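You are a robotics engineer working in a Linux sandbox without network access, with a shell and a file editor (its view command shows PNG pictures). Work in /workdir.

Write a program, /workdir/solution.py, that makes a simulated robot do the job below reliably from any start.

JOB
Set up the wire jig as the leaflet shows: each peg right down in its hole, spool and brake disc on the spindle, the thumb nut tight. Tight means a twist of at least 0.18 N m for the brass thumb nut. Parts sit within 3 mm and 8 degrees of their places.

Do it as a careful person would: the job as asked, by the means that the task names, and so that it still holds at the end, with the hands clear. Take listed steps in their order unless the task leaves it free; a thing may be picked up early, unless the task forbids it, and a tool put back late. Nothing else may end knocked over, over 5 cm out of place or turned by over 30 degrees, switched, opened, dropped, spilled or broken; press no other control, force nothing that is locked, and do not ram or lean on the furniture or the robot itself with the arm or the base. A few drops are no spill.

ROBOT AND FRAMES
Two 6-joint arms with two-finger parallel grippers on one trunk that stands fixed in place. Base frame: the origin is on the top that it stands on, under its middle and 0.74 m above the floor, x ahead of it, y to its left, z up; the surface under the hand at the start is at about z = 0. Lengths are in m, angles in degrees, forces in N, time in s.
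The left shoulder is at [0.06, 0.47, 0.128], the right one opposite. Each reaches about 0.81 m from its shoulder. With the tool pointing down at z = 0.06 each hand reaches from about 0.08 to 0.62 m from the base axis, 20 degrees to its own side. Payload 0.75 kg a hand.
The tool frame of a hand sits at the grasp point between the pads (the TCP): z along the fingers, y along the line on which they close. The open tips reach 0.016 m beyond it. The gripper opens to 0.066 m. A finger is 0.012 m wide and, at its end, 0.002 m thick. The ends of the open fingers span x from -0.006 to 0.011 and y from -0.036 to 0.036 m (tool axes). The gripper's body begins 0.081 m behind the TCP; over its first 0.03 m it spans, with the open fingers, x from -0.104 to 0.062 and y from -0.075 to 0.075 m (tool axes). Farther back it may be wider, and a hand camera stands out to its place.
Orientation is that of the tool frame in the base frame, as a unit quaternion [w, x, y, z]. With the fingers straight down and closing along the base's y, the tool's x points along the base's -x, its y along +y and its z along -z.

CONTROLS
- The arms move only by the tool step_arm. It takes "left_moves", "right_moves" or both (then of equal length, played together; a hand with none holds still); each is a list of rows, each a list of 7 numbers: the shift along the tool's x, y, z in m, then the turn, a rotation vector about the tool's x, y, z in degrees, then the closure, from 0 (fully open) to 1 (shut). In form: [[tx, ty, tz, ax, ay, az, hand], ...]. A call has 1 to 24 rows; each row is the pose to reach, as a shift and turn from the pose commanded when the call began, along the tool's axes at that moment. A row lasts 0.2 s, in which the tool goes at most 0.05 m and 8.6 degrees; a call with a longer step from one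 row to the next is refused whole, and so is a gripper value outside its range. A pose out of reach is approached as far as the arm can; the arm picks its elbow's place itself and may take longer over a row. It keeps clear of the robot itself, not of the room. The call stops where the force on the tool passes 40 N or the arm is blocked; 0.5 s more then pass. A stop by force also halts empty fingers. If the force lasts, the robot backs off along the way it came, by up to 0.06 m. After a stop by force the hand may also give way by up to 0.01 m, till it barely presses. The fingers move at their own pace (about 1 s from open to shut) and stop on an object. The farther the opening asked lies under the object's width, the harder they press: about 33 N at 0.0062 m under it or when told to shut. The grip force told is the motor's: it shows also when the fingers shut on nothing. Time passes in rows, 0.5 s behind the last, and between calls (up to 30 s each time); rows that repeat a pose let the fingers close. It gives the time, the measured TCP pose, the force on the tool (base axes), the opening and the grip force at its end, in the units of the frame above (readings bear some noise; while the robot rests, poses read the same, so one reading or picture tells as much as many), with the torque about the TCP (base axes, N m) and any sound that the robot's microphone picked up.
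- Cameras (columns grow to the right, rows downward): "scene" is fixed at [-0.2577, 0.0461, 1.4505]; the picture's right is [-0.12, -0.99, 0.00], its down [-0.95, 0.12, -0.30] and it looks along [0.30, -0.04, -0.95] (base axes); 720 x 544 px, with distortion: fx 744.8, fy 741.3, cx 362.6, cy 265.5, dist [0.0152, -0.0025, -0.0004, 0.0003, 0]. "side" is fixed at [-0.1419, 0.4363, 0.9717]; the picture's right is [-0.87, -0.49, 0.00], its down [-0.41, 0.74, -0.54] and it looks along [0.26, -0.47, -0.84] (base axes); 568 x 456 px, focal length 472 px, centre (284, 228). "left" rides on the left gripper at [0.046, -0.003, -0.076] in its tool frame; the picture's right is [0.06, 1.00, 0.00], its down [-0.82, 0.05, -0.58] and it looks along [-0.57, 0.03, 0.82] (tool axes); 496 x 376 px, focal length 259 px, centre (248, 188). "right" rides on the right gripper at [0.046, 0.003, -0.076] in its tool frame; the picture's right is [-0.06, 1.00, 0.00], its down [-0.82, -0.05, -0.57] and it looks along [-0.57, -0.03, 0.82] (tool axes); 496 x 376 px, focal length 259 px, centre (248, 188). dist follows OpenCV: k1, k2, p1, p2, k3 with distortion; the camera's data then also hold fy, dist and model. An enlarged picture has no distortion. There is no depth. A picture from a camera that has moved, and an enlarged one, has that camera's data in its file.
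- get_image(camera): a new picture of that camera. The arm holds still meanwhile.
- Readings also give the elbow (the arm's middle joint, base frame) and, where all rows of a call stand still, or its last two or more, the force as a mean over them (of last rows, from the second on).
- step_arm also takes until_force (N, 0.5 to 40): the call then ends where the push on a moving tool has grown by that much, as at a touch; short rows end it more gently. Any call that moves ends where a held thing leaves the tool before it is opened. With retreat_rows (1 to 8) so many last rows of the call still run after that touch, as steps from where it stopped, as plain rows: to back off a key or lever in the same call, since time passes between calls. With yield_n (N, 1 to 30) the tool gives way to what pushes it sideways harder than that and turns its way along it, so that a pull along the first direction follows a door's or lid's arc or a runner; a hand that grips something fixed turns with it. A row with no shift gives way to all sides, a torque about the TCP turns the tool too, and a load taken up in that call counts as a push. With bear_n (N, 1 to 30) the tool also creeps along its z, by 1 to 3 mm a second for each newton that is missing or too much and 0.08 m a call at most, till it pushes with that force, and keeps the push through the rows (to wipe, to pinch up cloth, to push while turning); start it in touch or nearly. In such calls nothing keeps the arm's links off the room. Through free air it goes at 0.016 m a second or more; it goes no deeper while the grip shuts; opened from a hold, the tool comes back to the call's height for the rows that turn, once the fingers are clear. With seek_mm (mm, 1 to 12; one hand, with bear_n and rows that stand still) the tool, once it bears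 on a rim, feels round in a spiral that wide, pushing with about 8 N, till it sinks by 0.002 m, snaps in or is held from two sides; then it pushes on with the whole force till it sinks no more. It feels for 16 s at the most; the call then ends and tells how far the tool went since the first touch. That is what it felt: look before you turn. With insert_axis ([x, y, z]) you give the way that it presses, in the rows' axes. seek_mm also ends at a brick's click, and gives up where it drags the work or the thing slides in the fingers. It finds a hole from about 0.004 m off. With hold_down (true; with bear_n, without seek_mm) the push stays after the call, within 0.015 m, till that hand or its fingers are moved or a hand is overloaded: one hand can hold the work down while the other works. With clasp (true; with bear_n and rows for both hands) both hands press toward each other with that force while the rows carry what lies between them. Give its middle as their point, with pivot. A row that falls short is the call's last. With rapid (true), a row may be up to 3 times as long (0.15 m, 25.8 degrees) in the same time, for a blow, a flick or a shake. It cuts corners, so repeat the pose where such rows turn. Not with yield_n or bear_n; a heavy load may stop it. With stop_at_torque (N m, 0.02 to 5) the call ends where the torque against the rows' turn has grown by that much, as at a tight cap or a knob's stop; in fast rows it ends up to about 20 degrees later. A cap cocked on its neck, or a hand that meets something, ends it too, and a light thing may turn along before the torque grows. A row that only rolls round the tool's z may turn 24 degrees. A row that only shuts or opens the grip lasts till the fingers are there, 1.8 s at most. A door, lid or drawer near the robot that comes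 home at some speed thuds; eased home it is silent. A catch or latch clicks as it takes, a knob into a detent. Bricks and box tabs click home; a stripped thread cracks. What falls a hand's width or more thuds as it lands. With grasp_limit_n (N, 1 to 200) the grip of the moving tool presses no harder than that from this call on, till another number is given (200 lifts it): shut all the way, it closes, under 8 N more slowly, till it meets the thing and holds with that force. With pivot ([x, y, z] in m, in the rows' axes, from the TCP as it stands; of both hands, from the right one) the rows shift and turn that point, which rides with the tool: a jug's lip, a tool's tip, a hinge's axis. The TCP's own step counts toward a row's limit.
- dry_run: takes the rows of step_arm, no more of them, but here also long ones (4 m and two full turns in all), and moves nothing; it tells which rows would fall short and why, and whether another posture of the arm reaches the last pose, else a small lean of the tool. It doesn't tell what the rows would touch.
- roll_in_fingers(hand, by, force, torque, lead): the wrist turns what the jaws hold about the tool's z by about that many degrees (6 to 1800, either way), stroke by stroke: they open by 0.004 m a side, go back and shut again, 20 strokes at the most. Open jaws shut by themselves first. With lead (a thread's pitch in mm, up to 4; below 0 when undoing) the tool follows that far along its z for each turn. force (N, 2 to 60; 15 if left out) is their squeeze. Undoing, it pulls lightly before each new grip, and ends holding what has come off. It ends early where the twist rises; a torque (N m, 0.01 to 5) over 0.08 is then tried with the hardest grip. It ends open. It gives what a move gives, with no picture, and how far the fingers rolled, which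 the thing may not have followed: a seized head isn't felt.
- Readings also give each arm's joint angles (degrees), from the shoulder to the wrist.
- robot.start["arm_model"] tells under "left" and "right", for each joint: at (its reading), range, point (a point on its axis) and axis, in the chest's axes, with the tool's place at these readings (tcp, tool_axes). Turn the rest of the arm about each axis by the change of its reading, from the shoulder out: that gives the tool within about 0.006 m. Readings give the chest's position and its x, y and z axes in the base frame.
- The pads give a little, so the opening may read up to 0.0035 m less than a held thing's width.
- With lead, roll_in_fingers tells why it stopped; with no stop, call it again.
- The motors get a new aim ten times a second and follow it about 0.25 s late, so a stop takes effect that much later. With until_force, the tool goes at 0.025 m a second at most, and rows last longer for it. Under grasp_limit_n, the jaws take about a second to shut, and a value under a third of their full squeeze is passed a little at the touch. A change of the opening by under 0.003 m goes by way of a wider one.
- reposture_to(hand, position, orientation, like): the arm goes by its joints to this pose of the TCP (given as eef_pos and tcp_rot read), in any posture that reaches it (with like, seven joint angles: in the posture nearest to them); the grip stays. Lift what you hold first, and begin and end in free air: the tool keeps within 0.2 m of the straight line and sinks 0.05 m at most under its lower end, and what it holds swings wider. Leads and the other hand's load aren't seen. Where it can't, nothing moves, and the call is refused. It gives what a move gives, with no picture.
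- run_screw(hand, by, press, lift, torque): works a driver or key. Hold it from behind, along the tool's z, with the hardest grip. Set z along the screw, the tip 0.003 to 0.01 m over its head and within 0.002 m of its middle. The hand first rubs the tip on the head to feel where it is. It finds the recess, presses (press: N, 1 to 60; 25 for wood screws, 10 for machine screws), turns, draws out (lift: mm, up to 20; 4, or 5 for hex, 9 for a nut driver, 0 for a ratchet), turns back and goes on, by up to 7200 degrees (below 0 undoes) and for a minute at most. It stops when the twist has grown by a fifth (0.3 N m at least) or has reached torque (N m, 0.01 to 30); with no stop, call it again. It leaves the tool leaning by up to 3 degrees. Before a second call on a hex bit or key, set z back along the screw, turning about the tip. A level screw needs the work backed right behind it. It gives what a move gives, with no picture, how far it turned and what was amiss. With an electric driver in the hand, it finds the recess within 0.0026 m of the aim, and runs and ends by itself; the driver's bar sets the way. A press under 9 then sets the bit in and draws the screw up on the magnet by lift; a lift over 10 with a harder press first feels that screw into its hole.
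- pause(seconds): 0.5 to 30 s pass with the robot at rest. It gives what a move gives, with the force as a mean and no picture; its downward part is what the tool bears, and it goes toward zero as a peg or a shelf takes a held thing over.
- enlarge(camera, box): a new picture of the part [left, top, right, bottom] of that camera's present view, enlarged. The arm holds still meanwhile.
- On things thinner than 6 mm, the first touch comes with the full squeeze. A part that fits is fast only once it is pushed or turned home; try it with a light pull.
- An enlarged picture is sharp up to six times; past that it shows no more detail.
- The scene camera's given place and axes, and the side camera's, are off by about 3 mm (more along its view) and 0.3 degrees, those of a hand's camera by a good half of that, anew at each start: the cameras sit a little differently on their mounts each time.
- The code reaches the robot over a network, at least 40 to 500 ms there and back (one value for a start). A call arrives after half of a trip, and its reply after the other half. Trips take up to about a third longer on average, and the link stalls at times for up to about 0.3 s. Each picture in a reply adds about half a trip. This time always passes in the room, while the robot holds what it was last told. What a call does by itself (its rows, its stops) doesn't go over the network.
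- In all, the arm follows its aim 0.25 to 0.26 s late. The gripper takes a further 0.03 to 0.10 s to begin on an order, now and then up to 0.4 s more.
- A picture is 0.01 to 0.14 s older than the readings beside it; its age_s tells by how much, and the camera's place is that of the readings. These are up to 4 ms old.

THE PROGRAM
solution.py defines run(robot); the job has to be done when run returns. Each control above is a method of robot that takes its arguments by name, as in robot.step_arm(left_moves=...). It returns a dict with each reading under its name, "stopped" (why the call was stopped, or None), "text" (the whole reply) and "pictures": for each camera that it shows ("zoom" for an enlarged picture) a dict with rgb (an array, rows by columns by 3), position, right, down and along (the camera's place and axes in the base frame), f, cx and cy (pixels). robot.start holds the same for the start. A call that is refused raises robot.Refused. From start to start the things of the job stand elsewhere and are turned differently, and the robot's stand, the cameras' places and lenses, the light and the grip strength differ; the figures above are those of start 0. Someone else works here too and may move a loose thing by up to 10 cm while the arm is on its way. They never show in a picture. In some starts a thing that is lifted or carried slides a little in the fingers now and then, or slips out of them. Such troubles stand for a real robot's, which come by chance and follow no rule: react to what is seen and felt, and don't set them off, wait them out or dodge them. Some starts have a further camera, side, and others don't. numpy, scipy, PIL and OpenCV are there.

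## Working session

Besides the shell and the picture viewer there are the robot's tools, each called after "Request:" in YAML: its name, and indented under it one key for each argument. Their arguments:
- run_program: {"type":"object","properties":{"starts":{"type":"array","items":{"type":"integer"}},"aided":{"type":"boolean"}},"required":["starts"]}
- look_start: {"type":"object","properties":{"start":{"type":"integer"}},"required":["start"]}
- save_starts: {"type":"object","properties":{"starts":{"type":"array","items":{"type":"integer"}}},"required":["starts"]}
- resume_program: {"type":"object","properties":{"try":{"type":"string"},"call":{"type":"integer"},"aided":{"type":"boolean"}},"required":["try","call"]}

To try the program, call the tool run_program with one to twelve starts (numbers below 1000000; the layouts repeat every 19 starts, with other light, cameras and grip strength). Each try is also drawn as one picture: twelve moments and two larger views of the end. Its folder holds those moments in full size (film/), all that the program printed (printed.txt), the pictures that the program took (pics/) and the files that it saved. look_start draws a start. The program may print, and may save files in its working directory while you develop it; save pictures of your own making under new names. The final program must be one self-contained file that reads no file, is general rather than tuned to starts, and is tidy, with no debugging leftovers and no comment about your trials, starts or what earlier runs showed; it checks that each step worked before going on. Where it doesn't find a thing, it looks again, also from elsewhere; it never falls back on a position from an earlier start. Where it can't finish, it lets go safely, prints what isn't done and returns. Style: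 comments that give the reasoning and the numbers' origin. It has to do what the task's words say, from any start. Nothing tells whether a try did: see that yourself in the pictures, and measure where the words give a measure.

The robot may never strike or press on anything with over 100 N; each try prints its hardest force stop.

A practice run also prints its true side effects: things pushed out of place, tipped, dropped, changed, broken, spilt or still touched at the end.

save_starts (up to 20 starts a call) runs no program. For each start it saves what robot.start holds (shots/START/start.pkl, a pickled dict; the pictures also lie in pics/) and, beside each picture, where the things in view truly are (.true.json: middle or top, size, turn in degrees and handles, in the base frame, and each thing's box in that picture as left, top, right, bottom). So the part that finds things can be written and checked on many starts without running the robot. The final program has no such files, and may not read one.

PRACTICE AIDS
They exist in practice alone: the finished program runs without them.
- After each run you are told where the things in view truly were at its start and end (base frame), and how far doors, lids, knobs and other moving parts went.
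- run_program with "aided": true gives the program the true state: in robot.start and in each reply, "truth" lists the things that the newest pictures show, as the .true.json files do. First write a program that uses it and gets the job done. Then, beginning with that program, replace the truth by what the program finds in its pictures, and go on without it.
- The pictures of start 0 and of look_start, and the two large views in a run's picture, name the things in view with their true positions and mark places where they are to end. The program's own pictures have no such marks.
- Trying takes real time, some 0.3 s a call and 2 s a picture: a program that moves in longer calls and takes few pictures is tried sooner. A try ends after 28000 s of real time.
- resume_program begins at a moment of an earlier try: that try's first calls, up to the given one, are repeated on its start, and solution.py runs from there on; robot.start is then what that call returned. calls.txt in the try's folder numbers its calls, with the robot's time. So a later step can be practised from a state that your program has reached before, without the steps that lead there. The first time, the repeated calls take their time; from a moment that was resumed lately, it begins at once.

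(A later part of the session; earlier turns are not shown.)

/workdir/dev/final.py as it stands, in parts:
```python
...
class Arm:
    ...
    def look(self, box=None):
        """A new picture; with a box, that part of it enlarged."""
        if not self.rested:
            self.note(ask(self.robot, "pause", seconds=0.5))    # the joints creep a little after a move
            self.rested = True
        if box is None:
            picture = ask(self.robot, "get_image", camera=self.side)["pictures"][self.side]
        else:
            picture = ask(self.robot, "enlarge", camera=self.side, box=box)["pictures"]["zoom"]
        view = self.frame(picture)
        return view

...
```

Request:
run_program:
  starts: [304,305,306,307,308,309,310,311,312,313,314,315]

```text
start 304: the program ran to its end; ended at 1062 s after 591 calls; force stops 0; side effects: none; picture: runs/030_start304/film.png
truly, at the start (base frame, m): large black peg middle [0.145, 0.293, 0.025], turned -115.0 degrees; large black peg middle [0.149, 0.181, 0.025], turned -115.0 degrees; medium red peg middle [0.078, 0.268, 0.025], turned -115.0 degrees; medium red peg middle [0.19, 0.272, 0.025], turned -115.0 degrees; medium red peg middle [0.103, 0.202, 0.025], turned -115.0 degrees; small white peg middle [0.099, 0.314, 0.025], turned -115.0 degrees; small white peg middle [0.169, 0.227, 0.025], turned -115.0 degrees; small white peg middle [0.058, 0.223, 0.025], turned -115.0 degrees; small white peg middle [0.124, 0.248, 0.025], turned -115.0 degrees; jig wire spool middle [0.017, -0.218, 0.013], turned -88.0 degrees; brake disc middle [0.195, -0.263, 0.005], turned 74.0 degrees; brass thumb nut middle [0.122, -0.251, 0.007], turned 94.0 degrees; brass wire spool middle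 [0.48, -0.545, 0.013], turned -90.0 degrees; copper wire spool middle [0.51, -0.465, 0.013], turned -90.0 degrees; peg block middle [0.124, 0.248, 0.011], turned -115.0 degrees
truly, at the end (base frame, m): large black peg middle [0.207, -0.047, 0.03], turned -135.0 degrees; large black peg middle [0.207, 0.017, 0.03], turned -115.0 degrees; medium red peg middle [0.111, -0.015, 0.03], turned -115.0 degrees; medium red peg middle [0.175, -0.079, 0.03], turned -130.0 degrees; medium red peg middle [0.175, 0.049, 0.03], turned -117.0 degrees; small white peg middle [0.143, 0.017, 0.03], turned -116.0 degrees; small white peg middle [0.143, -0.047, 0.03], turned -130.0 degrees; small white peg middle [0.239, -0.015, 0.03], turned -100.0 degrees; small white peg middle [0.175, -0.015, 0.03], turned -115.0 degrees; jig wire spool middle [0.175, -0.143, 0.031], turned -136.0 degrees; brake disc middle [0.175, -0.143, 0.049], turned 90.0 degrees; brass thumb nut middle [0.175, -0.143, 0.061], turned 74.0 degrees; peg block middle [0.124, 0.248, 0.011], turned -114.0 degrees; brass wire spool middle [0.48, -0.545, 0.013], turned -90.0 degrees; copper wire spool middle [0.51, -0.465, 0.013], turned -90.0 degrees
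Trouble: there is no free way.
Trouble: the spool is no longer where it was.
All parts are seen in their places, and the thumb nut is tight.

start 305: the program ran to its end; ended at 734 s after 491 calls; force stops 0; side effects: none; picture: runs/030_start305/film.png
truly, at the start (base frame, m): large black peg middle [0.134, 0.288, 0.025], turned -69.0 degrees; large black peg middle [0.217, 0.213, 0.025], turned -69.0 degrees; medium red peg middle [0.105, 0.223, 0.025], turned -69.0 degrees; medium red peg middle [0.18, 0.306, 0.025], turned -69.0 degrees; medium red peg middle [0.17, 0.194, 0.025], turned -69.0 degrees; small white peg middle [0.087, 0.269, 0.025], turned -69.0 degrees; small white peg middle [0.198, 0.259, 0.025], turned -69.0 degrees; small white peg middle [0.123, 0.176, 0.025], turned -69.0 degrees; small white peg middle [0.152, 0.241, 0.025], turned -69.0 degrees; jig wire spool middle [0.061, -0.322, 0.013], turned 29.0 degrees; brake disc middle [0.253, -0.23, 0.005], turned 168.0 degrees; brass thumb nut middle [0.326, -0.271, 0.007], turned 61.0 degrees; brass wire spool middle [0.53, -0.545, 0.013], turned -90.0 degrees; copper wire spool middle [0.56, -0.465, 0.013], turned -90.0 degrees; peg block middle [0.152, 0.241, 0.011], turned -69.0 degrees
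truly, at the end (base frame, m): large black peg middle [0.257, 0.017, 0.03], turned -53.0 degrees; large black peg middle [0.257, -0.047, 0.03], turned -84.0 degrees; medium red peg middle [0.161, -0.015, 0.03], turned -69.0 degrees; medium red peg middle [0.225, -0.079, 0.03], turned -84.0 degrees; medium red peg middle [0.225, 0.049, 0.03], turned -69.0 degrees; small white peg middle [0.289, -0.015, 0.03], turned -38.0 degrees; small white peg middle [0.193, 0.017, 0.03], turned -84.0 degrees; small white peg middle [0.193, -0.047, 0.03], turned -67.0 degrees; small white peg middle [0.225, -0.015, 0.03], turned -68.0 degrees; jig wire spool middle [0.225, -0.143, 0.031], turned 0.0 degrees; brake disc middle [0.225, -0.143, 0.049], turned -177.0 degrees; brass thumb nut middle [0.225, -0.143, 0.061], turned 74.0 degrees; peg block middle [0.152, 0.24, 0.011], turned -69.0 degrees; brass wire spool middle [0.53, -0.545, 0.013], turned -90.0 degrees; copper wire spool middle [0.56, -0.465, 0.013], turned -90.0 degrees
All parts are seen in their places, and the thumb nut is tight.

start 306: the program ran to its end; ended at 855 s after 504 calls; force stops 0; side effects: none; picture: runs/030_start306/film.png
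truly, at the start (base frame, m): large black peg middle [0.212, 0.263, 0.025], turned -55.0 degrees; large black peg middle [0.31, 0.21, 0.025], turned -55.0 degrees; medium red peg middle [0.199, 0.194, 0.025], turned -55.0 degrees; medium red peg middle [0.253, 0.292, 0.025], turned -55.0 degrees; medium red peg middle [0.269, 0.181, 0.025], turned -55.0 degrees; small white peg middle [0.171, 0.235, 0.025], turned -55.0 degrees; small white peg middle [0.281, 0.251, 0.025], turned -55.0 degrees; small white peg middle [0.228, 0.153, 0.025], turned -55.0 degrees; small white peg middle [0.24, 0.222, 0.025], turned -55.0 degrees; jig wire spool middle [0.138, -0.297, 0.013], turned 58.0 degrees; brake disc middle [0.311, -0.248, 0.005], turned -176.0 degrees; brass thumb nut middle [0.294, -0.355, 0.007], turned 155.0 degrees; brass wire spool middle [0.63, -0.545, 0.013], turned -90.0 degrees; copper wire spool middle [0.66, -0.465, 0.013], turned -90.0 degrees; peg block middle [0.24, 0.222, 0.011], turned -55.0 degrees
truly, at the end (base frame, m): large black peg middle [0.357, -0.047, 0.03], turned -55.0 degrees; large black peg middle [0.357, 0.017, 0.03], turned -70.0 degrees; medium red peg middle [0.261, -0.015, 0.03], turned -71.0 degrees; medium red peg middle [0.325, -0.079, 0.03], turned -71.0 degrees; medium red peg middle [0.325, 0.049, 0.03], turned -54.0 degrees; small white peg middle [0.293, -0.047, 0.03], turned -56.0 degrees; small white peg middle [0.325, -0.015, 0.03], turned -71.0 degrees; small white peg middle [0.293, 0.017, 0.03], turned -56.0 degrees; small white peg middle [0.389, -0.015, 0.03], turned -56.0 degrees; jig wire spool middle [0.325, -0.143, 0.031], turned 41.0 degrees; brake disc middle [0.325, -0.143, 0.049], turned -177.0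 degrees; brass thumb nut middle [0.325, -0.143, 0.061], turned 153.0 degrees; peg block middle [0.242, 0.223, 0.011], turned -56.0 degrees
All parts are seen in their places, and the thumb nut is tight.

start 307: the program ran to its end; ended at 885 s after 593 calls; force stops 0; side effects: none; picture: runs/030_start307/film.png
truly, at the start (base frame, m): large black peg middle [0.329, 0.305, 0.025], turned -78.0 degrees; large black peg middle [0.398, 0.217, 0.025], turned -78.0 degrees; medium red peg middle [0.29, 0.246, 0.025], turned -78.0 degrees; medium red peg middle [0.378, 0.315, 0.025], turned -78.0 degrees; medium red peg middle [0.35, 0.207, 0.025], turned -78.0 degrees; small white peg middle [0.28, 0.294, 0.025], turned -78.0 degrees; small white peg middle [0.388, 0.266, 0.025], turned -78.0 degrees; small white peg middle [0.322, 0.139, 0.006], turned 11.0 degrees; small white peg middle [0.339, 0.256, 0.025], turned -78.0 degrees; jig wire spool middle [0.198, -0.316, 0.013], turned 34.0 degrees; brake disc middle [0.368, -0.321, 0.005], turned 31.0 degrees; brass thumb nut middle [0.208, -0.432, 0.007], turned -78.0 degrees; peg block middle [0.339, 0.256, 0.011], turned -78.0 degrees; leaflet middle [0.543, -0.059, 0.133], turned -90.0 degrees
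truly, at the end (base frame, m): large black peg middle [0.307, -0.047, 0.03], turned -107.0 degrees; large black peg middle [0.307, 0.017, 0.03], turned -92.0 degrees; medium red peg middle [0.211, -0.015, 0.03], turned -108.0 degrees; medium red peg middle [0.275, -0.079, 0.03], turned -120.0 degrees; medium red peg middle [0.275, 0.049, 0.03], turned -93.0 degrees; small white peg middle [0.243, 0.017, 0.03], turned -108.0 degrees; small white peg middle [0.275, -0.015, 0.03], turned -106.0 degrees; small white peg middle [0.339, -0.015, 0.03], turned 97.0 degrees; small white peg middle [0.243, -0.047, 0.03], turned -107.0 degrees; jig wire spool middle [0.275, -0.143, 0.031], turned 49.0 degrees; brake disc middle [0.275, -0.143, 0.049], turned 61.0 degrees; brass thumb nut middle [0.275, -0.143, 0.061], turned -52.0 degrees; peg block middle [0.339, 0.255, 0.011], turned -78.0 degrees; brass wire spool middle [0.58, -0.545, 0.013], turned -90.0 degrees; copper wire spool middle [0.61, -0.465, 0.013], turned -90.0 degrees
All parts are seen in their places, and the thumb nut is tight.

start 308: the program ran to its end; ended at 707 s after 505 calls; force stops 0; side effects: none; picture: runs/030_start308/film.png
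truly, at the start (base frame, m): large black peg middle [0.204, 0.292, 0.025], turned -121.0 degrees; large black peg middle [0.196, 0.181, 0.025], turned -121.0 degrees; medium red peg middle [0.135, 0.274, 0.025], turned -121.0 degrees; medium red peg middle [0.247, 0.267, 0.025], turned -121.0 degrees; medium red peg middle [0.153, 0.206, 0.025], turned -121.0 degrees; small white peg middle [0.161, 0.317, 0.025], turned -121.0 degrees; small white peg middle [0.221, 0.224, 0.025], turned -121.0 degrees; small white peg middle [0.11, 0.231, 0.025], turned -121.0 degrees; small white peg middle [0.178, 0.249, 0.025], turned -121.0 degrees; jig wire spool middle [0.254, -0.267, 0.013], turned -134.0 degrees; brake disc middle [0.373, -0.217, 0.005], turned 152.0 degrees; brass thumb nut middle [0.451, -0.396, 0.007], turned -131.0 degrees; leaflet middle [0.534, -0.067, 0.133], turned -91.0 degrees; peg block middle [0.178, 0.249, 0.011], turned -121.0 degrees
truly, at the end (base frame, m): large black peg middle [0.307, -0.047, 0.03], turned -136.0 degrees; large black peg middle [0.307, 0.017, 0.03], turned -122.0 degrees; medium red peg middle [0.275, -0.079, 0.03], turned -121.0 degrees; medium red peg middle [0.211, -0.015, 0.03], turned -151.0 degrees; medium red peg middle [0.275, 0.049, 0.03], turned -106.0 degrees; small white peg middle [0.243, 0.017, 0.03], turned -121.0 degrees; small white peg middle [0.339, -0.015, 0.03], turned -122.0 degrees; small white peg middle [0.243, -0.047, 0.03], turned -121.0 degrees; small white peg middle [0.275, -0.015, 0.03], turned -121.0 degrees; jig wire spool middle [0.275, -0.143, 0.031], turned -118.0 degrees; brake disc middle [0.275, -0.143, 0.049], turned 166.0 degrees; brass thumb nut middle [0.275, -0.143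, 0.061], turned -101.0 degrees; peg block middle [0.179, 0.249, 0.011], turned -121.0 degrees; brass wire spool middle [0.58, -0.545, 0.013], turned -90.0 degrees; copper wire spool middle [0.61, -0.465, 0.013], turned -90.0 degrees
All parts are seen in their places, and the thumb nut is tight.

start 309: the program ran to its end; ended at 762 s after 527 calls; force stops 0; side effects: none; picture: runs/030_start309/film.png
truly, at the start (base frame, m): large black peg middle [0.241, 0.23, 0.025], turned -91.0 degrees; large black peg middle [0.29, 0.129, 0.025], turned -91.0 degrees; medium red peg middle [0.19, 0.18, 0.025], turned -91.0 degrees; medium red peg middle [0.291, 0.229, 0.025], turned -91.0 degrees; medium red peg middle [0.24, 0.13, 0.025], turned -91.0 degrees; small white peg middle [0.191, 0.23, 0.025], turned -91.0 degrees; small white peg middle [0.29, 0.179, 0.025], turned -91.0 degrees; small white peg middle [0.19, 0.13, 0.025], turned -91.0 degrees; small white peg middle [0.24, 0.18, 0.025], turned -91.0 degrees; jig wire spool middle [0.134, -0.2, 0.013], turned -9.0 degrees; brake disc middle [0.319, -0.256, 0.005], turned -96.0 degrees; brass thumb nut middle [0.468, -0.422, 0.007], turned 8.0 degrees; leaflet middle [0.564, 0.03, 0.133], turned -97.0 degrees; peg block middle [0.24, 0.18, 0.011], turned -91.0 degrees
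truly, at the end (base frame, m): large black peg middle [0.357, 0.017, 0.03], turned -105.0 degrees; large black peg middle [0.357, -0.047, 0.03], turned -91.0 degrees; medium red peg middle [0.325, 0.049, 0.03], turned -90.0 degrees; medium red peg middle [0.325, -0.079, 0.03], turned -105.0 degrees; medium red peg middle [0.261, -0.015, 0.03], turned -90.0 degrees; small white peg middle [0.293, -0.047, 0.03], turned -89.0 degrees; small white peg middle [0.325, -0.015, 0.03], turned -105.0 degrees; small white peg middle [0.293, 0.017, 0.03], turned -75.0 degrees; small white peg middle [0.389, -0.015, 0.03], turned -91.0 degrees; jig wire spool middle [0.325, -0.143, 0.031], turned -39.0 degrees; brake disc middle [0.325, -0.143, 0.049], turned -96.0 degrees; brass thumb nut middle [0.325, -0.143, 0.061], turned 35.0 degrees; peg block middle [0.24, 0.179, 0.011], turned -91.0 degrees
All parts are seen in their places, and the thumb nut is tight.

start 310: the program ran to its end; ended at 747 s after 516 calls; force stops 0; side effects: none; picture: runs/030_start310/film.png
truly, at the start (base frame, m): large black peg middle [0.308, 0.407, 0.025], turned -87.0 degrees; large black peg middle [0.363, 0.31, 0.025], turned -87.0 degrees; medium red peg middle [0.261, 0.355, 0.025], turned -87.0 degrees; medium red peg middle [0.358, 0.41, 0.025], turned -87.0 degrees; medium red peg middle [0.313, 0.307, 0.025], turned -87.0 degrees; small white peg middle [0.258, 0.405, 0.025], turned -87.0 degrees; small white peg middle [0.361, 0.36, 0.025], turned -87.0 degrees; small white peg middle [0.263, 0.305, 0.025], turned -87.0 degrees; small white peg middle [0.311, 0.357, 0.025], turned -87.0 degrees; jig wire spool middle [0.172, -0.123, 0.013], turned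 13.0 degrees; brake disc middle [0.323, -0.167, 0.005], turned -175.0 degrees; brass thumb nut middle [0.215, -0.211, 0.007], turned -152.0 degrees; brass wire spool middle [0.53, -0.445, 0.013], turned -90.0 degrees; copper wire spool middle [0.56, -0.365, 0.013], turned -90.0 degrees; peg block middle [0.311, 0.357, 0.011], turned -87.0 degrees; leaflet middle [0.506, -0.066, 0.133], turned -86.0 degrees
truly, at the end (base frame, m): large black peg middle [0.257, 0.053, 0.03], turned -132.0 degrees; large black peg middle [0.257, 0.117, 0.03], turned -118.0 degrees; medium red peg middle [0.225, 0.021, 0.03], turned -132.0 degrees; medium red peg middle [0.225, 0.149, 0.03], turned -132.0 degrees; medium red peg middle [0.161, 0.085, 0.03], turned -133.0 degrees; small white peg middle [0.193, 0.117, 0.03], turned -147.0 degrees; small white peg middle [0.225, 0.085, 0.03], turned -131.0 degrees; small white peg middle [0.289, 0.085, 0.03], turned -102.0 degrees; small white peg middle [0.193, 0.053, 0.03], turned -132.0 degrees; jig wire spool middle [0.225, -0.043, 0.031], turned 12.0 degrees; brake disc middle [0.225, -0.043, 0.049], turned -145.0 degrees; brass thumb nut middle [0.225, -0.043, 0.061], turned -160.0 degrees; peg block middle [0.311, 0.356, 0.011], turned -87.0 degrees; brass wire spool middle [0.53, -0.445, 0.013], turned -90.0 degrees; copper wire spool middle [0.56, -0.365, 0.013], turned -90.0 degrees; stepped side panel middle [0.355, -0.823, 0.106], turned -90.0 degrees
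All parts are seen in their places, and the thumb nut is tight.

start 311: the program ran to its end; ended at 665 s after 510 calls; force stops 0; side effects: none; picture: runs/030_start311/film.png
truly, at the start (base frame, m): large black peg middle [0.287, 0.302, 0.025], turned -96.0 degrees; large black peg middle [0.327, 0.198, 0.025], turned -96.0 degrees; medium red peg middle [0.232, 0.257, 0.025], turned -96.0 degrees; medium red peg middle [0.337, 0.297, 0.025], turned -96.0 degrees; medium red peg middle [0.277, 0.202, 0.025], turned -96.0 degrees; small white peg middle [0.237, 0.307, 0.025], turned -96.0 degrees; small white peg middle [0.332, 0.247, 0.025], turned -96.0 degrees; small white peg middle [0.227, 0.207, 0.025], turned -96.0 degrees; small white peg middle [0.282, 0.252, 0.025], turned -96.0 degrees; jig wire spool middle [0.067, -0.308, 0.013], turned -156.0 degrees; brake disc middle [0.35, -0.297, 0.005], turned 87.0 degrees; brass thumb nut middle [0.222, -0.239, 0.007], turned 116.0 degrees; brass wire spool middle [0.48, -0.495, 0.013], turned -90.0 degrees; copper wire spool middle [0.51, -0.415, 0.013], turned -90.0 degrees; peg block middle [0.282, 0.252, 0.011], turned -96.0 degrees
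truly, at the end (base frame, m): large black peg middle [0.207, 0.003, 0.03], turned -141.0 degrees; large black peg middle [0.207, 0.067, 0.03], turned -125.0 degrees; medium red peg middle [0.175, 0.099, 0.03], turned -127.0 degrees; medium red peg middle [0.111, 0.035, 0.03], turned -155.0 degrees; medium red peg middle [0.175, -0.029, 0.03], turned -123.0 degrees; small white peg middle [0.143, 0.067, 0.03], turned -125.0 degrees; small white peg middle [0.175, 0.035, 0.03], turned -126.0 degrees; small white peg middle [0.239, 0.035, 0.03], turned -95.0 degrees; small white peg middle [0.143, 0.003, 0.03], turned -126.0 degrees; jig wire spool middle [0.175, -0.093, 0.031], turned -171.0 degrees; brake disc middle [0.175, -0.093, 0.049], turned 132.0 degrees; brass thumb nut middle [0.175, -0.093, 0.061], turned 115.0 degrees; peg block middle [0.283, 0.252, 0.011], turned -95.0 degrees; brass wire spool middle [0.48, -0.495, 0.013], turned -90.0 degrees; copper wire spool middle [0.51, -0.415, 0.013], turned -90.0 degrees
All parts are seen in their places, and the thumb nut is tight.

start 312: the program ran to its end; ended at 775 s after 511 calls; force stops 0; side effects: none; picture: runs/030_start312/film.png
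truly, at the start (base frame, m): large black peg middle [0.308, 0.343, 0.025], turned -118.0 degrees; large black peg middle [0.306, 0.231, 0.025], turned -118.0 degrees; medium red peg middle [0.241, 0.322, 0.025], turned -118.0 degrees; medium red peg middle [0.353, 0.319, 0.025], turned -118.0 degrees; medium red peg middle [0.262, 0.254, 0.025], turned -118.0 degrees; small white peg middle [0.264, 0.366, 0.025], turned -118.0 degrees; small white peg middle [0.329, 0.275, 0.025], turned -118.0 degrees; small white peg middle [0.217, 0.278, 0.025], turned -118.0 degrees; small white peg middle [0.285, 0.299, 0.025], turned -118.0 degrees; jig wire spool middle [0.345, -0.213, 0.013], turned -112.0 degrees; brake disc middle [0.439, -0.269, 0.005], turned -95.0 degrees; brass thumb nut middle [0.431, -0.332, 0.007], turned 69.0 degrees; brass wire spool middle [0.63, -0.495, 0.013], turned -90.0 degrees; peg block middle [0.285, 0.299, 0.011], turned -118.0 degrees; copper wire spool middle [0.66, -0.415, 0.013], turned -90.0 degrees; white earring card middle [0.241, -0.843, 0.039], turned -90.0 degrees
truly, at the end (base frame, m): large black peg middle [0.357, 0.003, 0.03], turned -148.0 degrees; large black peg middle [0.357, 0.067, 0.03], turned -133.0 degrees; medium red peg middle [0.261, 0.035, 0.03], turned -145.0 degrees; medium red peg middle [0.325, -0.029, 0.03], turned -146.0 degrees; medium red peg middle [0.325, 0.099, 0.03], turned -133.0 degrees; small white peg middle [0.293, 0.003, 0.03], turned -148.0 degrees; small white peg middle [0.325, 0.035, 0.03], turned -147.0 degrees; small white peg middle [0.389, 0.035, 0.03], turned -118.0 degrees; small white peg middle [0.293, 0.067, 0.03], turned -148.0 degrees; jig wire spool middle [0.326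, -0.093, 0.031], turned -97.0 degrees; brake disc middle [0.325, -0.094, 0.049], turned -35.0 degrees; brass thumb nut middle [0.325, -0.093, 0.061], turned 97.0 degrees; peg block middle [0.284, 0.298, 0.011], turned -118.0 degrees; white earring card middle [0.241, -0.843, 0.039], turned -90.0 degrees
All parts are seen in their places, and the thumb nut is tight.

start 313: the program ran to its end; ended at 745 s after 504 calls; force stops 0; side effects: none; picture: runs/030_start313/film.png
truly, at the start (base frame, m): large black peg middle [0.287, 0.274, 0.025], turned -74.0 degrees; large black peg middle [0.363, 0.192, 0.025], turned -74.0 degrees; medium red peg middle [0.253, 0.213, 0.025], turned -74.0 degrees; medium red peg middle [0.336, 0.288, 0.025], turned -74.0 degrees; medium red peg middle [0.315, 0.178, 0.025], turned -74.0 degrees; small white peg middle [0.239, 0.261, 0.025], turned -74.0 degrees; small white peg middle [0.349, 0.24, 0.025], turned -74.0 degrees; small white peg middle [0.267, 0.165, 0.025], turned -74.0 degrees; small white peg middle [0.301, 0.226, 0.025], turned -74.0 degrees; jig wire spool middle [0.098, -0.264, 0.013], turned -166.0 degrees; brake disc middle [0.275, -0.254, 0.005], turned 49.0 degrees; brass thumb nut middle [0.324, -0.351, 0.007], turned 131.0 degrees; brass wire spool middle [0.53, -0.545, 0.013], turned -90.0 degrees; copper wire spool middle [0.56, -0.465, 0.013], turned -90.0 degrees; peg block middle [0.301, 0.226, 0.011], turned -74.0 degrees; leaflet middle [0.518, -0.042, 0.133], turned -92.0 degrees
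truly, at the end (base frame, m): large black peg middle [0.257, -0.047, 0.03], turned -104.0 degrees; large black peg middle [0.257, 0.017, 0.03], turned -89.0 degrees; medium red peg middle [0.161, -0.015, 0.03], turned -89.0 degrees; medium red peg middle [0.225, -0.079, 0.03], turned -120.0 degrees; medium red peg middle [0.225, 0.049, 0.03], turned -104.0 degrees; small white peg middle [0.193, 0.017, 0.03], turned -103.0 degrees; small white peg middle [0.225, -0.015, 0.03], turned -104.0 degrees; small white peg middle [0.289, -0.015, 0.03], turned -74.0 degrees; small white peg middle [0.193, -0.047, 0.03], turned -103.0 degrees; jig wire spool middle [0.225, -0.143, 0.031], turned 179.0 degrees; brake disc middle [0.225, -0.143, 0.049], turned 64.0 degrees; brass thumb nut middle [0.225, -0.143, 0.061], turned 140.0 degrees; peg block middle [0.301, 0.226, 0.011], turned -74.0 degrees; brass wire spool middle [0.53, -0.545, 0.013], turned -90.0 degrees; copper wire spool middle [0.56, -0.465, 0.013], turned -90.0 degrees
All parts are seen in their places, and the thumb nut is tight.

start 314: the program ran to its end; ended at 761 s after 518 calls; force stops 0; side effects: none; picture: runs/030_start314/film.png
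truly, at the start (base frame, m): large black peg middle [0.331, 0.316, 0.025], turned -96.0 degrees; large black peg middle [0.37, 0.212, 0.025], turned -96.0 degrees; medium red peg middle [0.276, 0.272, 0.025], turned -96.0 degrees; medium red peg middle [0.381, 0.311, 0.025], turned -96.0 degrees; medium red peg middle [0.321, 0.217, 0.025], turned -96.0 degrees; small white peg middle [0.281, 0.322, 0.025], turned -96.0 degrees; small white peg middle [0.376, 0.261, 0.025], turned -96.0 degrees; small white peg middle [0.271, 0.222, 0.025], turned -96.0 degrees; small white peg middle [0.326, 0.267, 0.025], turned -96.0 degrees; jig wire spool middle [0.091, -0.24, 0.013], turned 116.0 degrees; brake disc middle [0.418, -0.274, 0.005], turned 119.0 degrees; brass thumb nut middle [0.303, -0.366, 0.007], turned 162.0 degrees; peg block middle [0.326, 0.267, 0.011], turned -96.0 degrees; brass wire spool middle [0.58, -0.545, 0.013], turned -90.0 degrees; copper wire spool middle [0.61, -0.465, 0.013], turned -90.0 degrees; leaflet middle [0.549, 0.039, 0.133], turned -96.0 degrees
truly, at the end (base frame, m): large black peg middle [0.307, -0.047, 0.03], turned -126.0 degrees; large black peg middle [0.307, 0.017, 0.03], turned -111.0 degrees; medium red peg middle [0.275, 0.049, 0.03], turned -111.0 degrees; medium red peg middle [0.275, -0.079, 0.03], turned -141.0 degrees; medium red peg middle [0.211, -0.015, 0.03], turned -126.0 degrees; small white peg middle [0.339, -0.015, 0.03], turned -127.0 degrees; small white peg middle [0.243, -0.047, 0.03], turned -141.0 degrees; small white peg middle [0.275, -0.015, 0.03], turned -111.0 degrees; small white peg middle [0.243, 0.017, 0.03], turned -126.0 degrees; jig wire spool middle [0.275, -0.143, 0.031],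 turned 101.0 degrees; brake disc middle [0.275, -0.143, 0.049], turned 149.0 degrees; brass thumb nut middle [0.275, -0.143, 0.061], turned -172.0 degrees; peg block middle [0.325, 0.266, 0.011], turned -96.0 degrees; brass wire spool middle [0.58, -0.545, 0.013], turned -90.0 degrees; copper wire spool middle [0.61, -0.465, 0.013], turned -90.0 degrees
All parts are seen in their places, and the thumb nut is tight.

start 315: the program ran to its end; ended at 887 s after 580 calls; force stops 0; side effects: none; picture: runs/030_start315/film.png
truly, at the start (base frame, m): large black peg middle [0.328, 0.331, 0.025], turned -104.0 degrees; large black peg middle [0.351, 0.221, 0.025], turned -104.0 degrees; medium red peg middle [0.267, 0.295, 0.025], turned -104.0 degrees; medium red peg middle [0.376, 0.318, 0.025], turned -104.0 degrees; medium red peg middle [0.303, 0.234, 0.025], turned -104.0 degrees; small white peg middle [0.28, 0.343, 0.025], turned -104.0 degrees; small white peg middle [0.364, 0.27, 0.025], turned -104.0 degrees; small white peg middle [0.255, 0.246, 0.025], turned -104.0 degrees; small white peg middle [0.316, 0.282, 0.025], turned -104.0 degrees; jig wire spool middle [0.117, -0.165, 0.013], turned -97.0 degrees; brake disc middle [0.288, -0.238, 0.005], turned -57.0 degrees; brass thumb nut middle [0.194, -0.308, 0.007], turned -162.0 degrees; brass wire spool middle [0.53, -0.495, 0.013], turned -90.0 degrees; copper wire spool middle [0.56, -0.415, 0.013], turned -90.0 degrees; peg block middle [0.316, 0.282, 0.011], turned -104.0 degrees
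truly, at the end (base frame, m): large black peg middle [0.257, 0.067, 0.03], turned -134.0 degrees; large black peg middle [0.257, 0.003, 0.03], turned -119.0 degrees; medium red peg middle [0.225, -0.029, 0.03], turned -135.0 degrees; medium red peg middle [0.161, 0.035, 0.03], turned -150.0 degrees; medium red peg middle [0.225, 0.099, 0.03], turned -120.0 degrees; small white peg middle [0.193, 0.067, 0.03], turned -152.0 degrees; small white peg middle [0.289, 0.035, 0.03], turned -135.0 degrees; small white peg middle [0.193, 0.003, 0.03], turned -135.0 degrees; small white peg middle [0.225, 0.035, 0.03], turned -151.0 degrees; jig wire spool middle [0.225, -0.093, 0.031], turned -112.0 degrees; brake disc middle [0.225, -0.093, 0.049], turned -43.0 degrees; brass thumb nut middle [0.225, -0.093, 0.061], turned -168.0 degrees; peg block middle [0.315, 0.282, 0.011], turned -105.0 degrees; brass wire spool middle [0.53, -0.495, 0.013], turned -90.0 degrees; copper wire spool middle [0.56, -0.415, 0.013], turned -90.0 degrees
All parts are seen in their places, and the thumb nut is tight.
```

View /workdir/runs/030_start304/film.png

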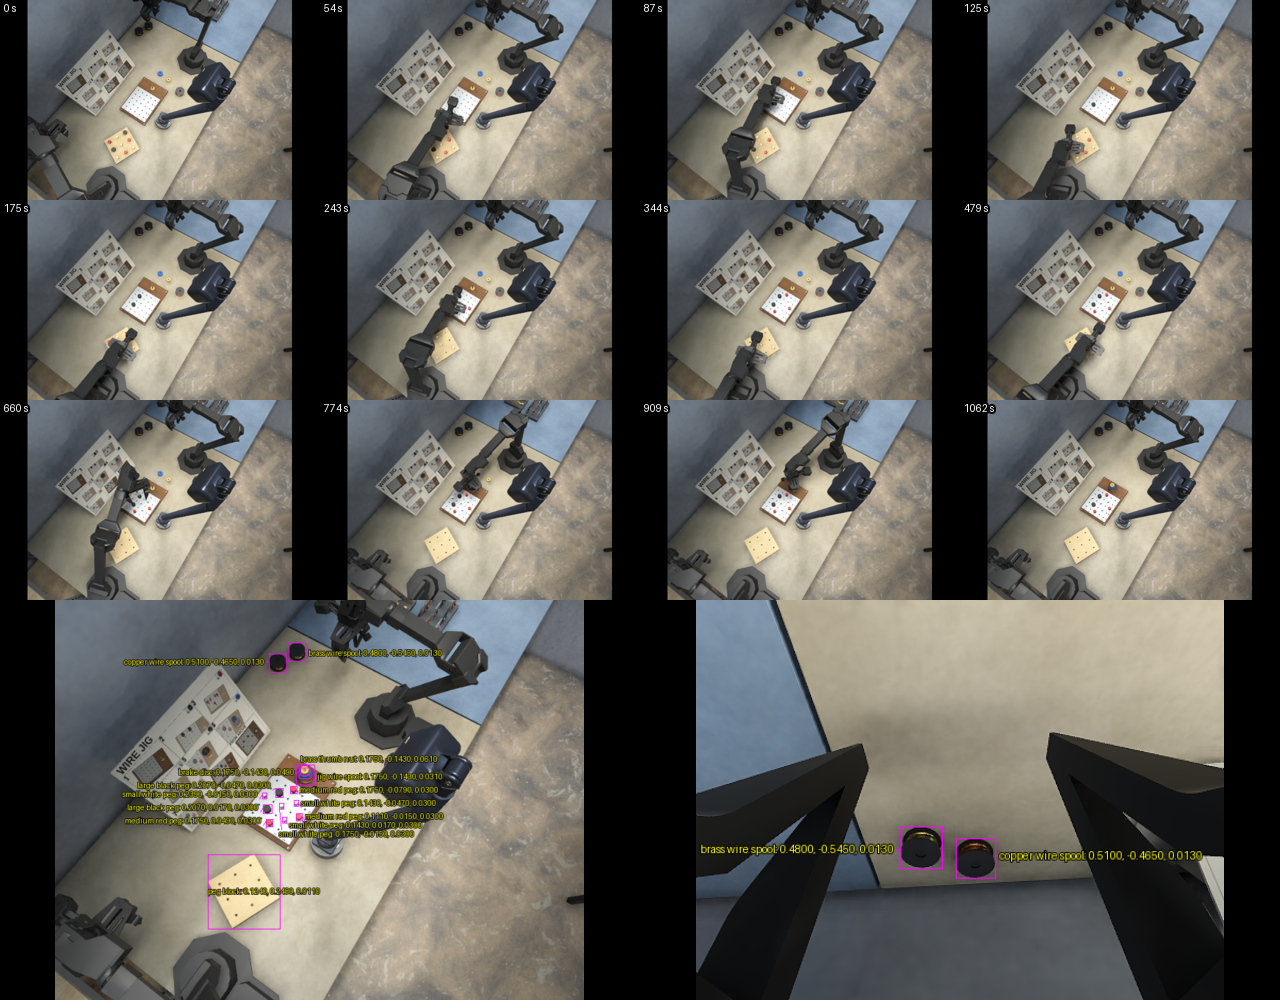

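```bash
cd /workdir; cp solution.py dev/good_030.py; head -5 runs/030_start304/calls.txt | cut -c1-250; wc -l runs/030_start304/calls.txt; cat runs/030_start304/printed.txt; ls runs/030_start304/pics | wc -l
```

```text
1 10.3 s step_arm
2 12.6 s step_arm
3 13.2 s enlarge
4 13.9 s enlarge
5 14.6 s enlarge
591 runs/030_start304/calls.txt
Trouble: there is no free way.
Trouble: the spool is no longer where it was.
All parts are seen in their places, and the thumb nut is tight.
340
```

```bash
cd /workdir; awk '$2>560 && $2<860' runs/030_start304/calls.txt | awk '{printf "%s:%s:%s ", $1,$2,$4}' | sed 's/step_arm/S/g; s/enlarge/E/g; s/get_image/G/g; s/pause/P/g' | fold -w 220; ls runs/030_start304/pics | grep png | tail -75 | tr '\n' ' '
```

```text
332:560.8:P 333:561.3:E 334:563.0:S 335:564.3:S 336:566.0:S 337:567.7:S 338:569.9:S 339:571.4:P 340:571.8:G 341:572.5:E 342:576.7:S 343:578.2:P 344:578.7:G 345:579.3:E 346:583.7:S 347:585.1:P 348:585.6:E 349:591.9:S 350:
592.4:E 351:593.0:E 352:593.7:E 353:594.5:E 354:595.1:E 355:595.8:E 356:596.4:E 357:597.1:E 358:612.7:S 359:614.2:P 360:614.6:E 361:615.3:E 362:616.0:E 363:616.7:E 364:626.6:S 365:629.5:S 366:631.0:P 367:631.5:E 368:632.
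1:E 369:632.7:E 370:633.4:E 371:643.0:S 372:644.5:P 373:645.0:E 374:645.7:E 375:646.3:E 376:647.0:E 377:658.0:S 378:659.5:P 379:659.9:E 380:660.6:E 381:661.2:E 382:661.9:E 383:672.6:S 384:676.7:S 385:678.2:P 386:678.7:E 
387:679.3:E 388:680.0:E 389:680.6:E 390:689.9:S 391:691.4:P 392:691.8:E 393:695.8:S 394:697.3:S 395:698.7:P 396:699.2:E 397:700.6:S 398:702.9:S 399:704.3:S 400:705.6:S 401:707.7:S 402:709.5:S 403:711.1:S 404:714.1:S 405:
715.3:S 406:716.7:P 407:717.1:G 408:717.9:E 409:719.4:S 410:721.3:S 411:724.9:S 412:726.4:P 413:727.0:E 414:728.7:S 415:730.3:S 416:732.2:S 417:733.8:S 418:735.2:P 419:735.7:G 420:736.4:E 421:739.2:S 422:740.6:P 423:741.
0:E 424:743.2:S 425:744.7:S 426:746.1:P 427:746.6:E 428:748.0:S 429:750.2:S 430:751.4:S 431:752.7:S 432:754.5:S 433:756.5:S 434:758.1:S 435:760.2:S 436:761.4:S 437:762.9:P 438:763.3:G 439:764.0:E 440:765.7:S 441:767.7:S 
442:769.9:S 443:771.4:P 444:771.9:E 445:773.7:S 446:775.3:S 447:777.1:S 448:778.7:S 449:780.2:P 450:780.7:G 451:781.4:E 452:784.2:S 453:785.7:P 454:786.1:E 455:788.2:S 456:789.6:S 457:791.1:P 458:791.5:E 459:793.8:S 460:
795.1:S 461:796.3:S 462:797.6:S 463:799.5:S 464:801.3:S 465:802.9:S 466:805.1:S 467:806.3:S 468:807.8:P 469:808.3:G 470:809.0:E 471:810.7:S 472:812.4:S 473:813.8:S 474:815.2:P 475:815.7:E 476:817.5:S 477:826.2:S 478:827.
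6:S 479:829.5:S 480:833.6:S 481:834.8:S 482:836.0:S 483:837.2:S 484:838.4:S 485:839.5:S 486:840.8:S 487:843.3:S 488:844.4:S 489:853.8:S 490:855.2:S 491:856.9:S 390_zoom.png 393_zoom.png 396_zoom.png 397_zoom.png 398_zoom.png 399_zoom.png 400_zoom.png 401_zoom.png 402_zoom.png 403_zoom.png 406_zoom.png 407_zoom.png 408_zoom.png 409_zoom.png 414_zoom.png 415_zoom.png 416_zoom.png 417_zoom.png 420_zoom.png 421_zoom.png 422_zoom.png 423_zoom.png 426_zoom.png 428_zoom.png 429_zoom.png 430_zoom.png 434_zoom.png 435_zoom.png 436_zoom.png 437_zoom.png 440_zoom.png 445_zoom.png 456_right.png 457_zoom.png 462_zoom.png 469_right.png 470_zoom.png 473_zoom.png 477_zoom.png 488_right.png 489_zoom.png 494_zoom.png 501_right.png 502_zoom.png 505_zoom.png 509_zoom.png 520_right.png 521_zoom.png 527_zoom.png 607_right.png 608_zoom.png 613_left.png 614_zoom.png 617_left.png 618_zoom.png 619_left.png 620_zoom.png 621_left.png 622_zoom.png 625_left.png 626_zoom.png 627_left.png 628_zoom.png 629_left.png 630_zoom.png 631_left.png 632_zoom.png 633_left.png 634_zoom.png 635_left.png 636_zoom.png 637_left.png 638_zoom.png 641_left.png 642_zoom.png 
```

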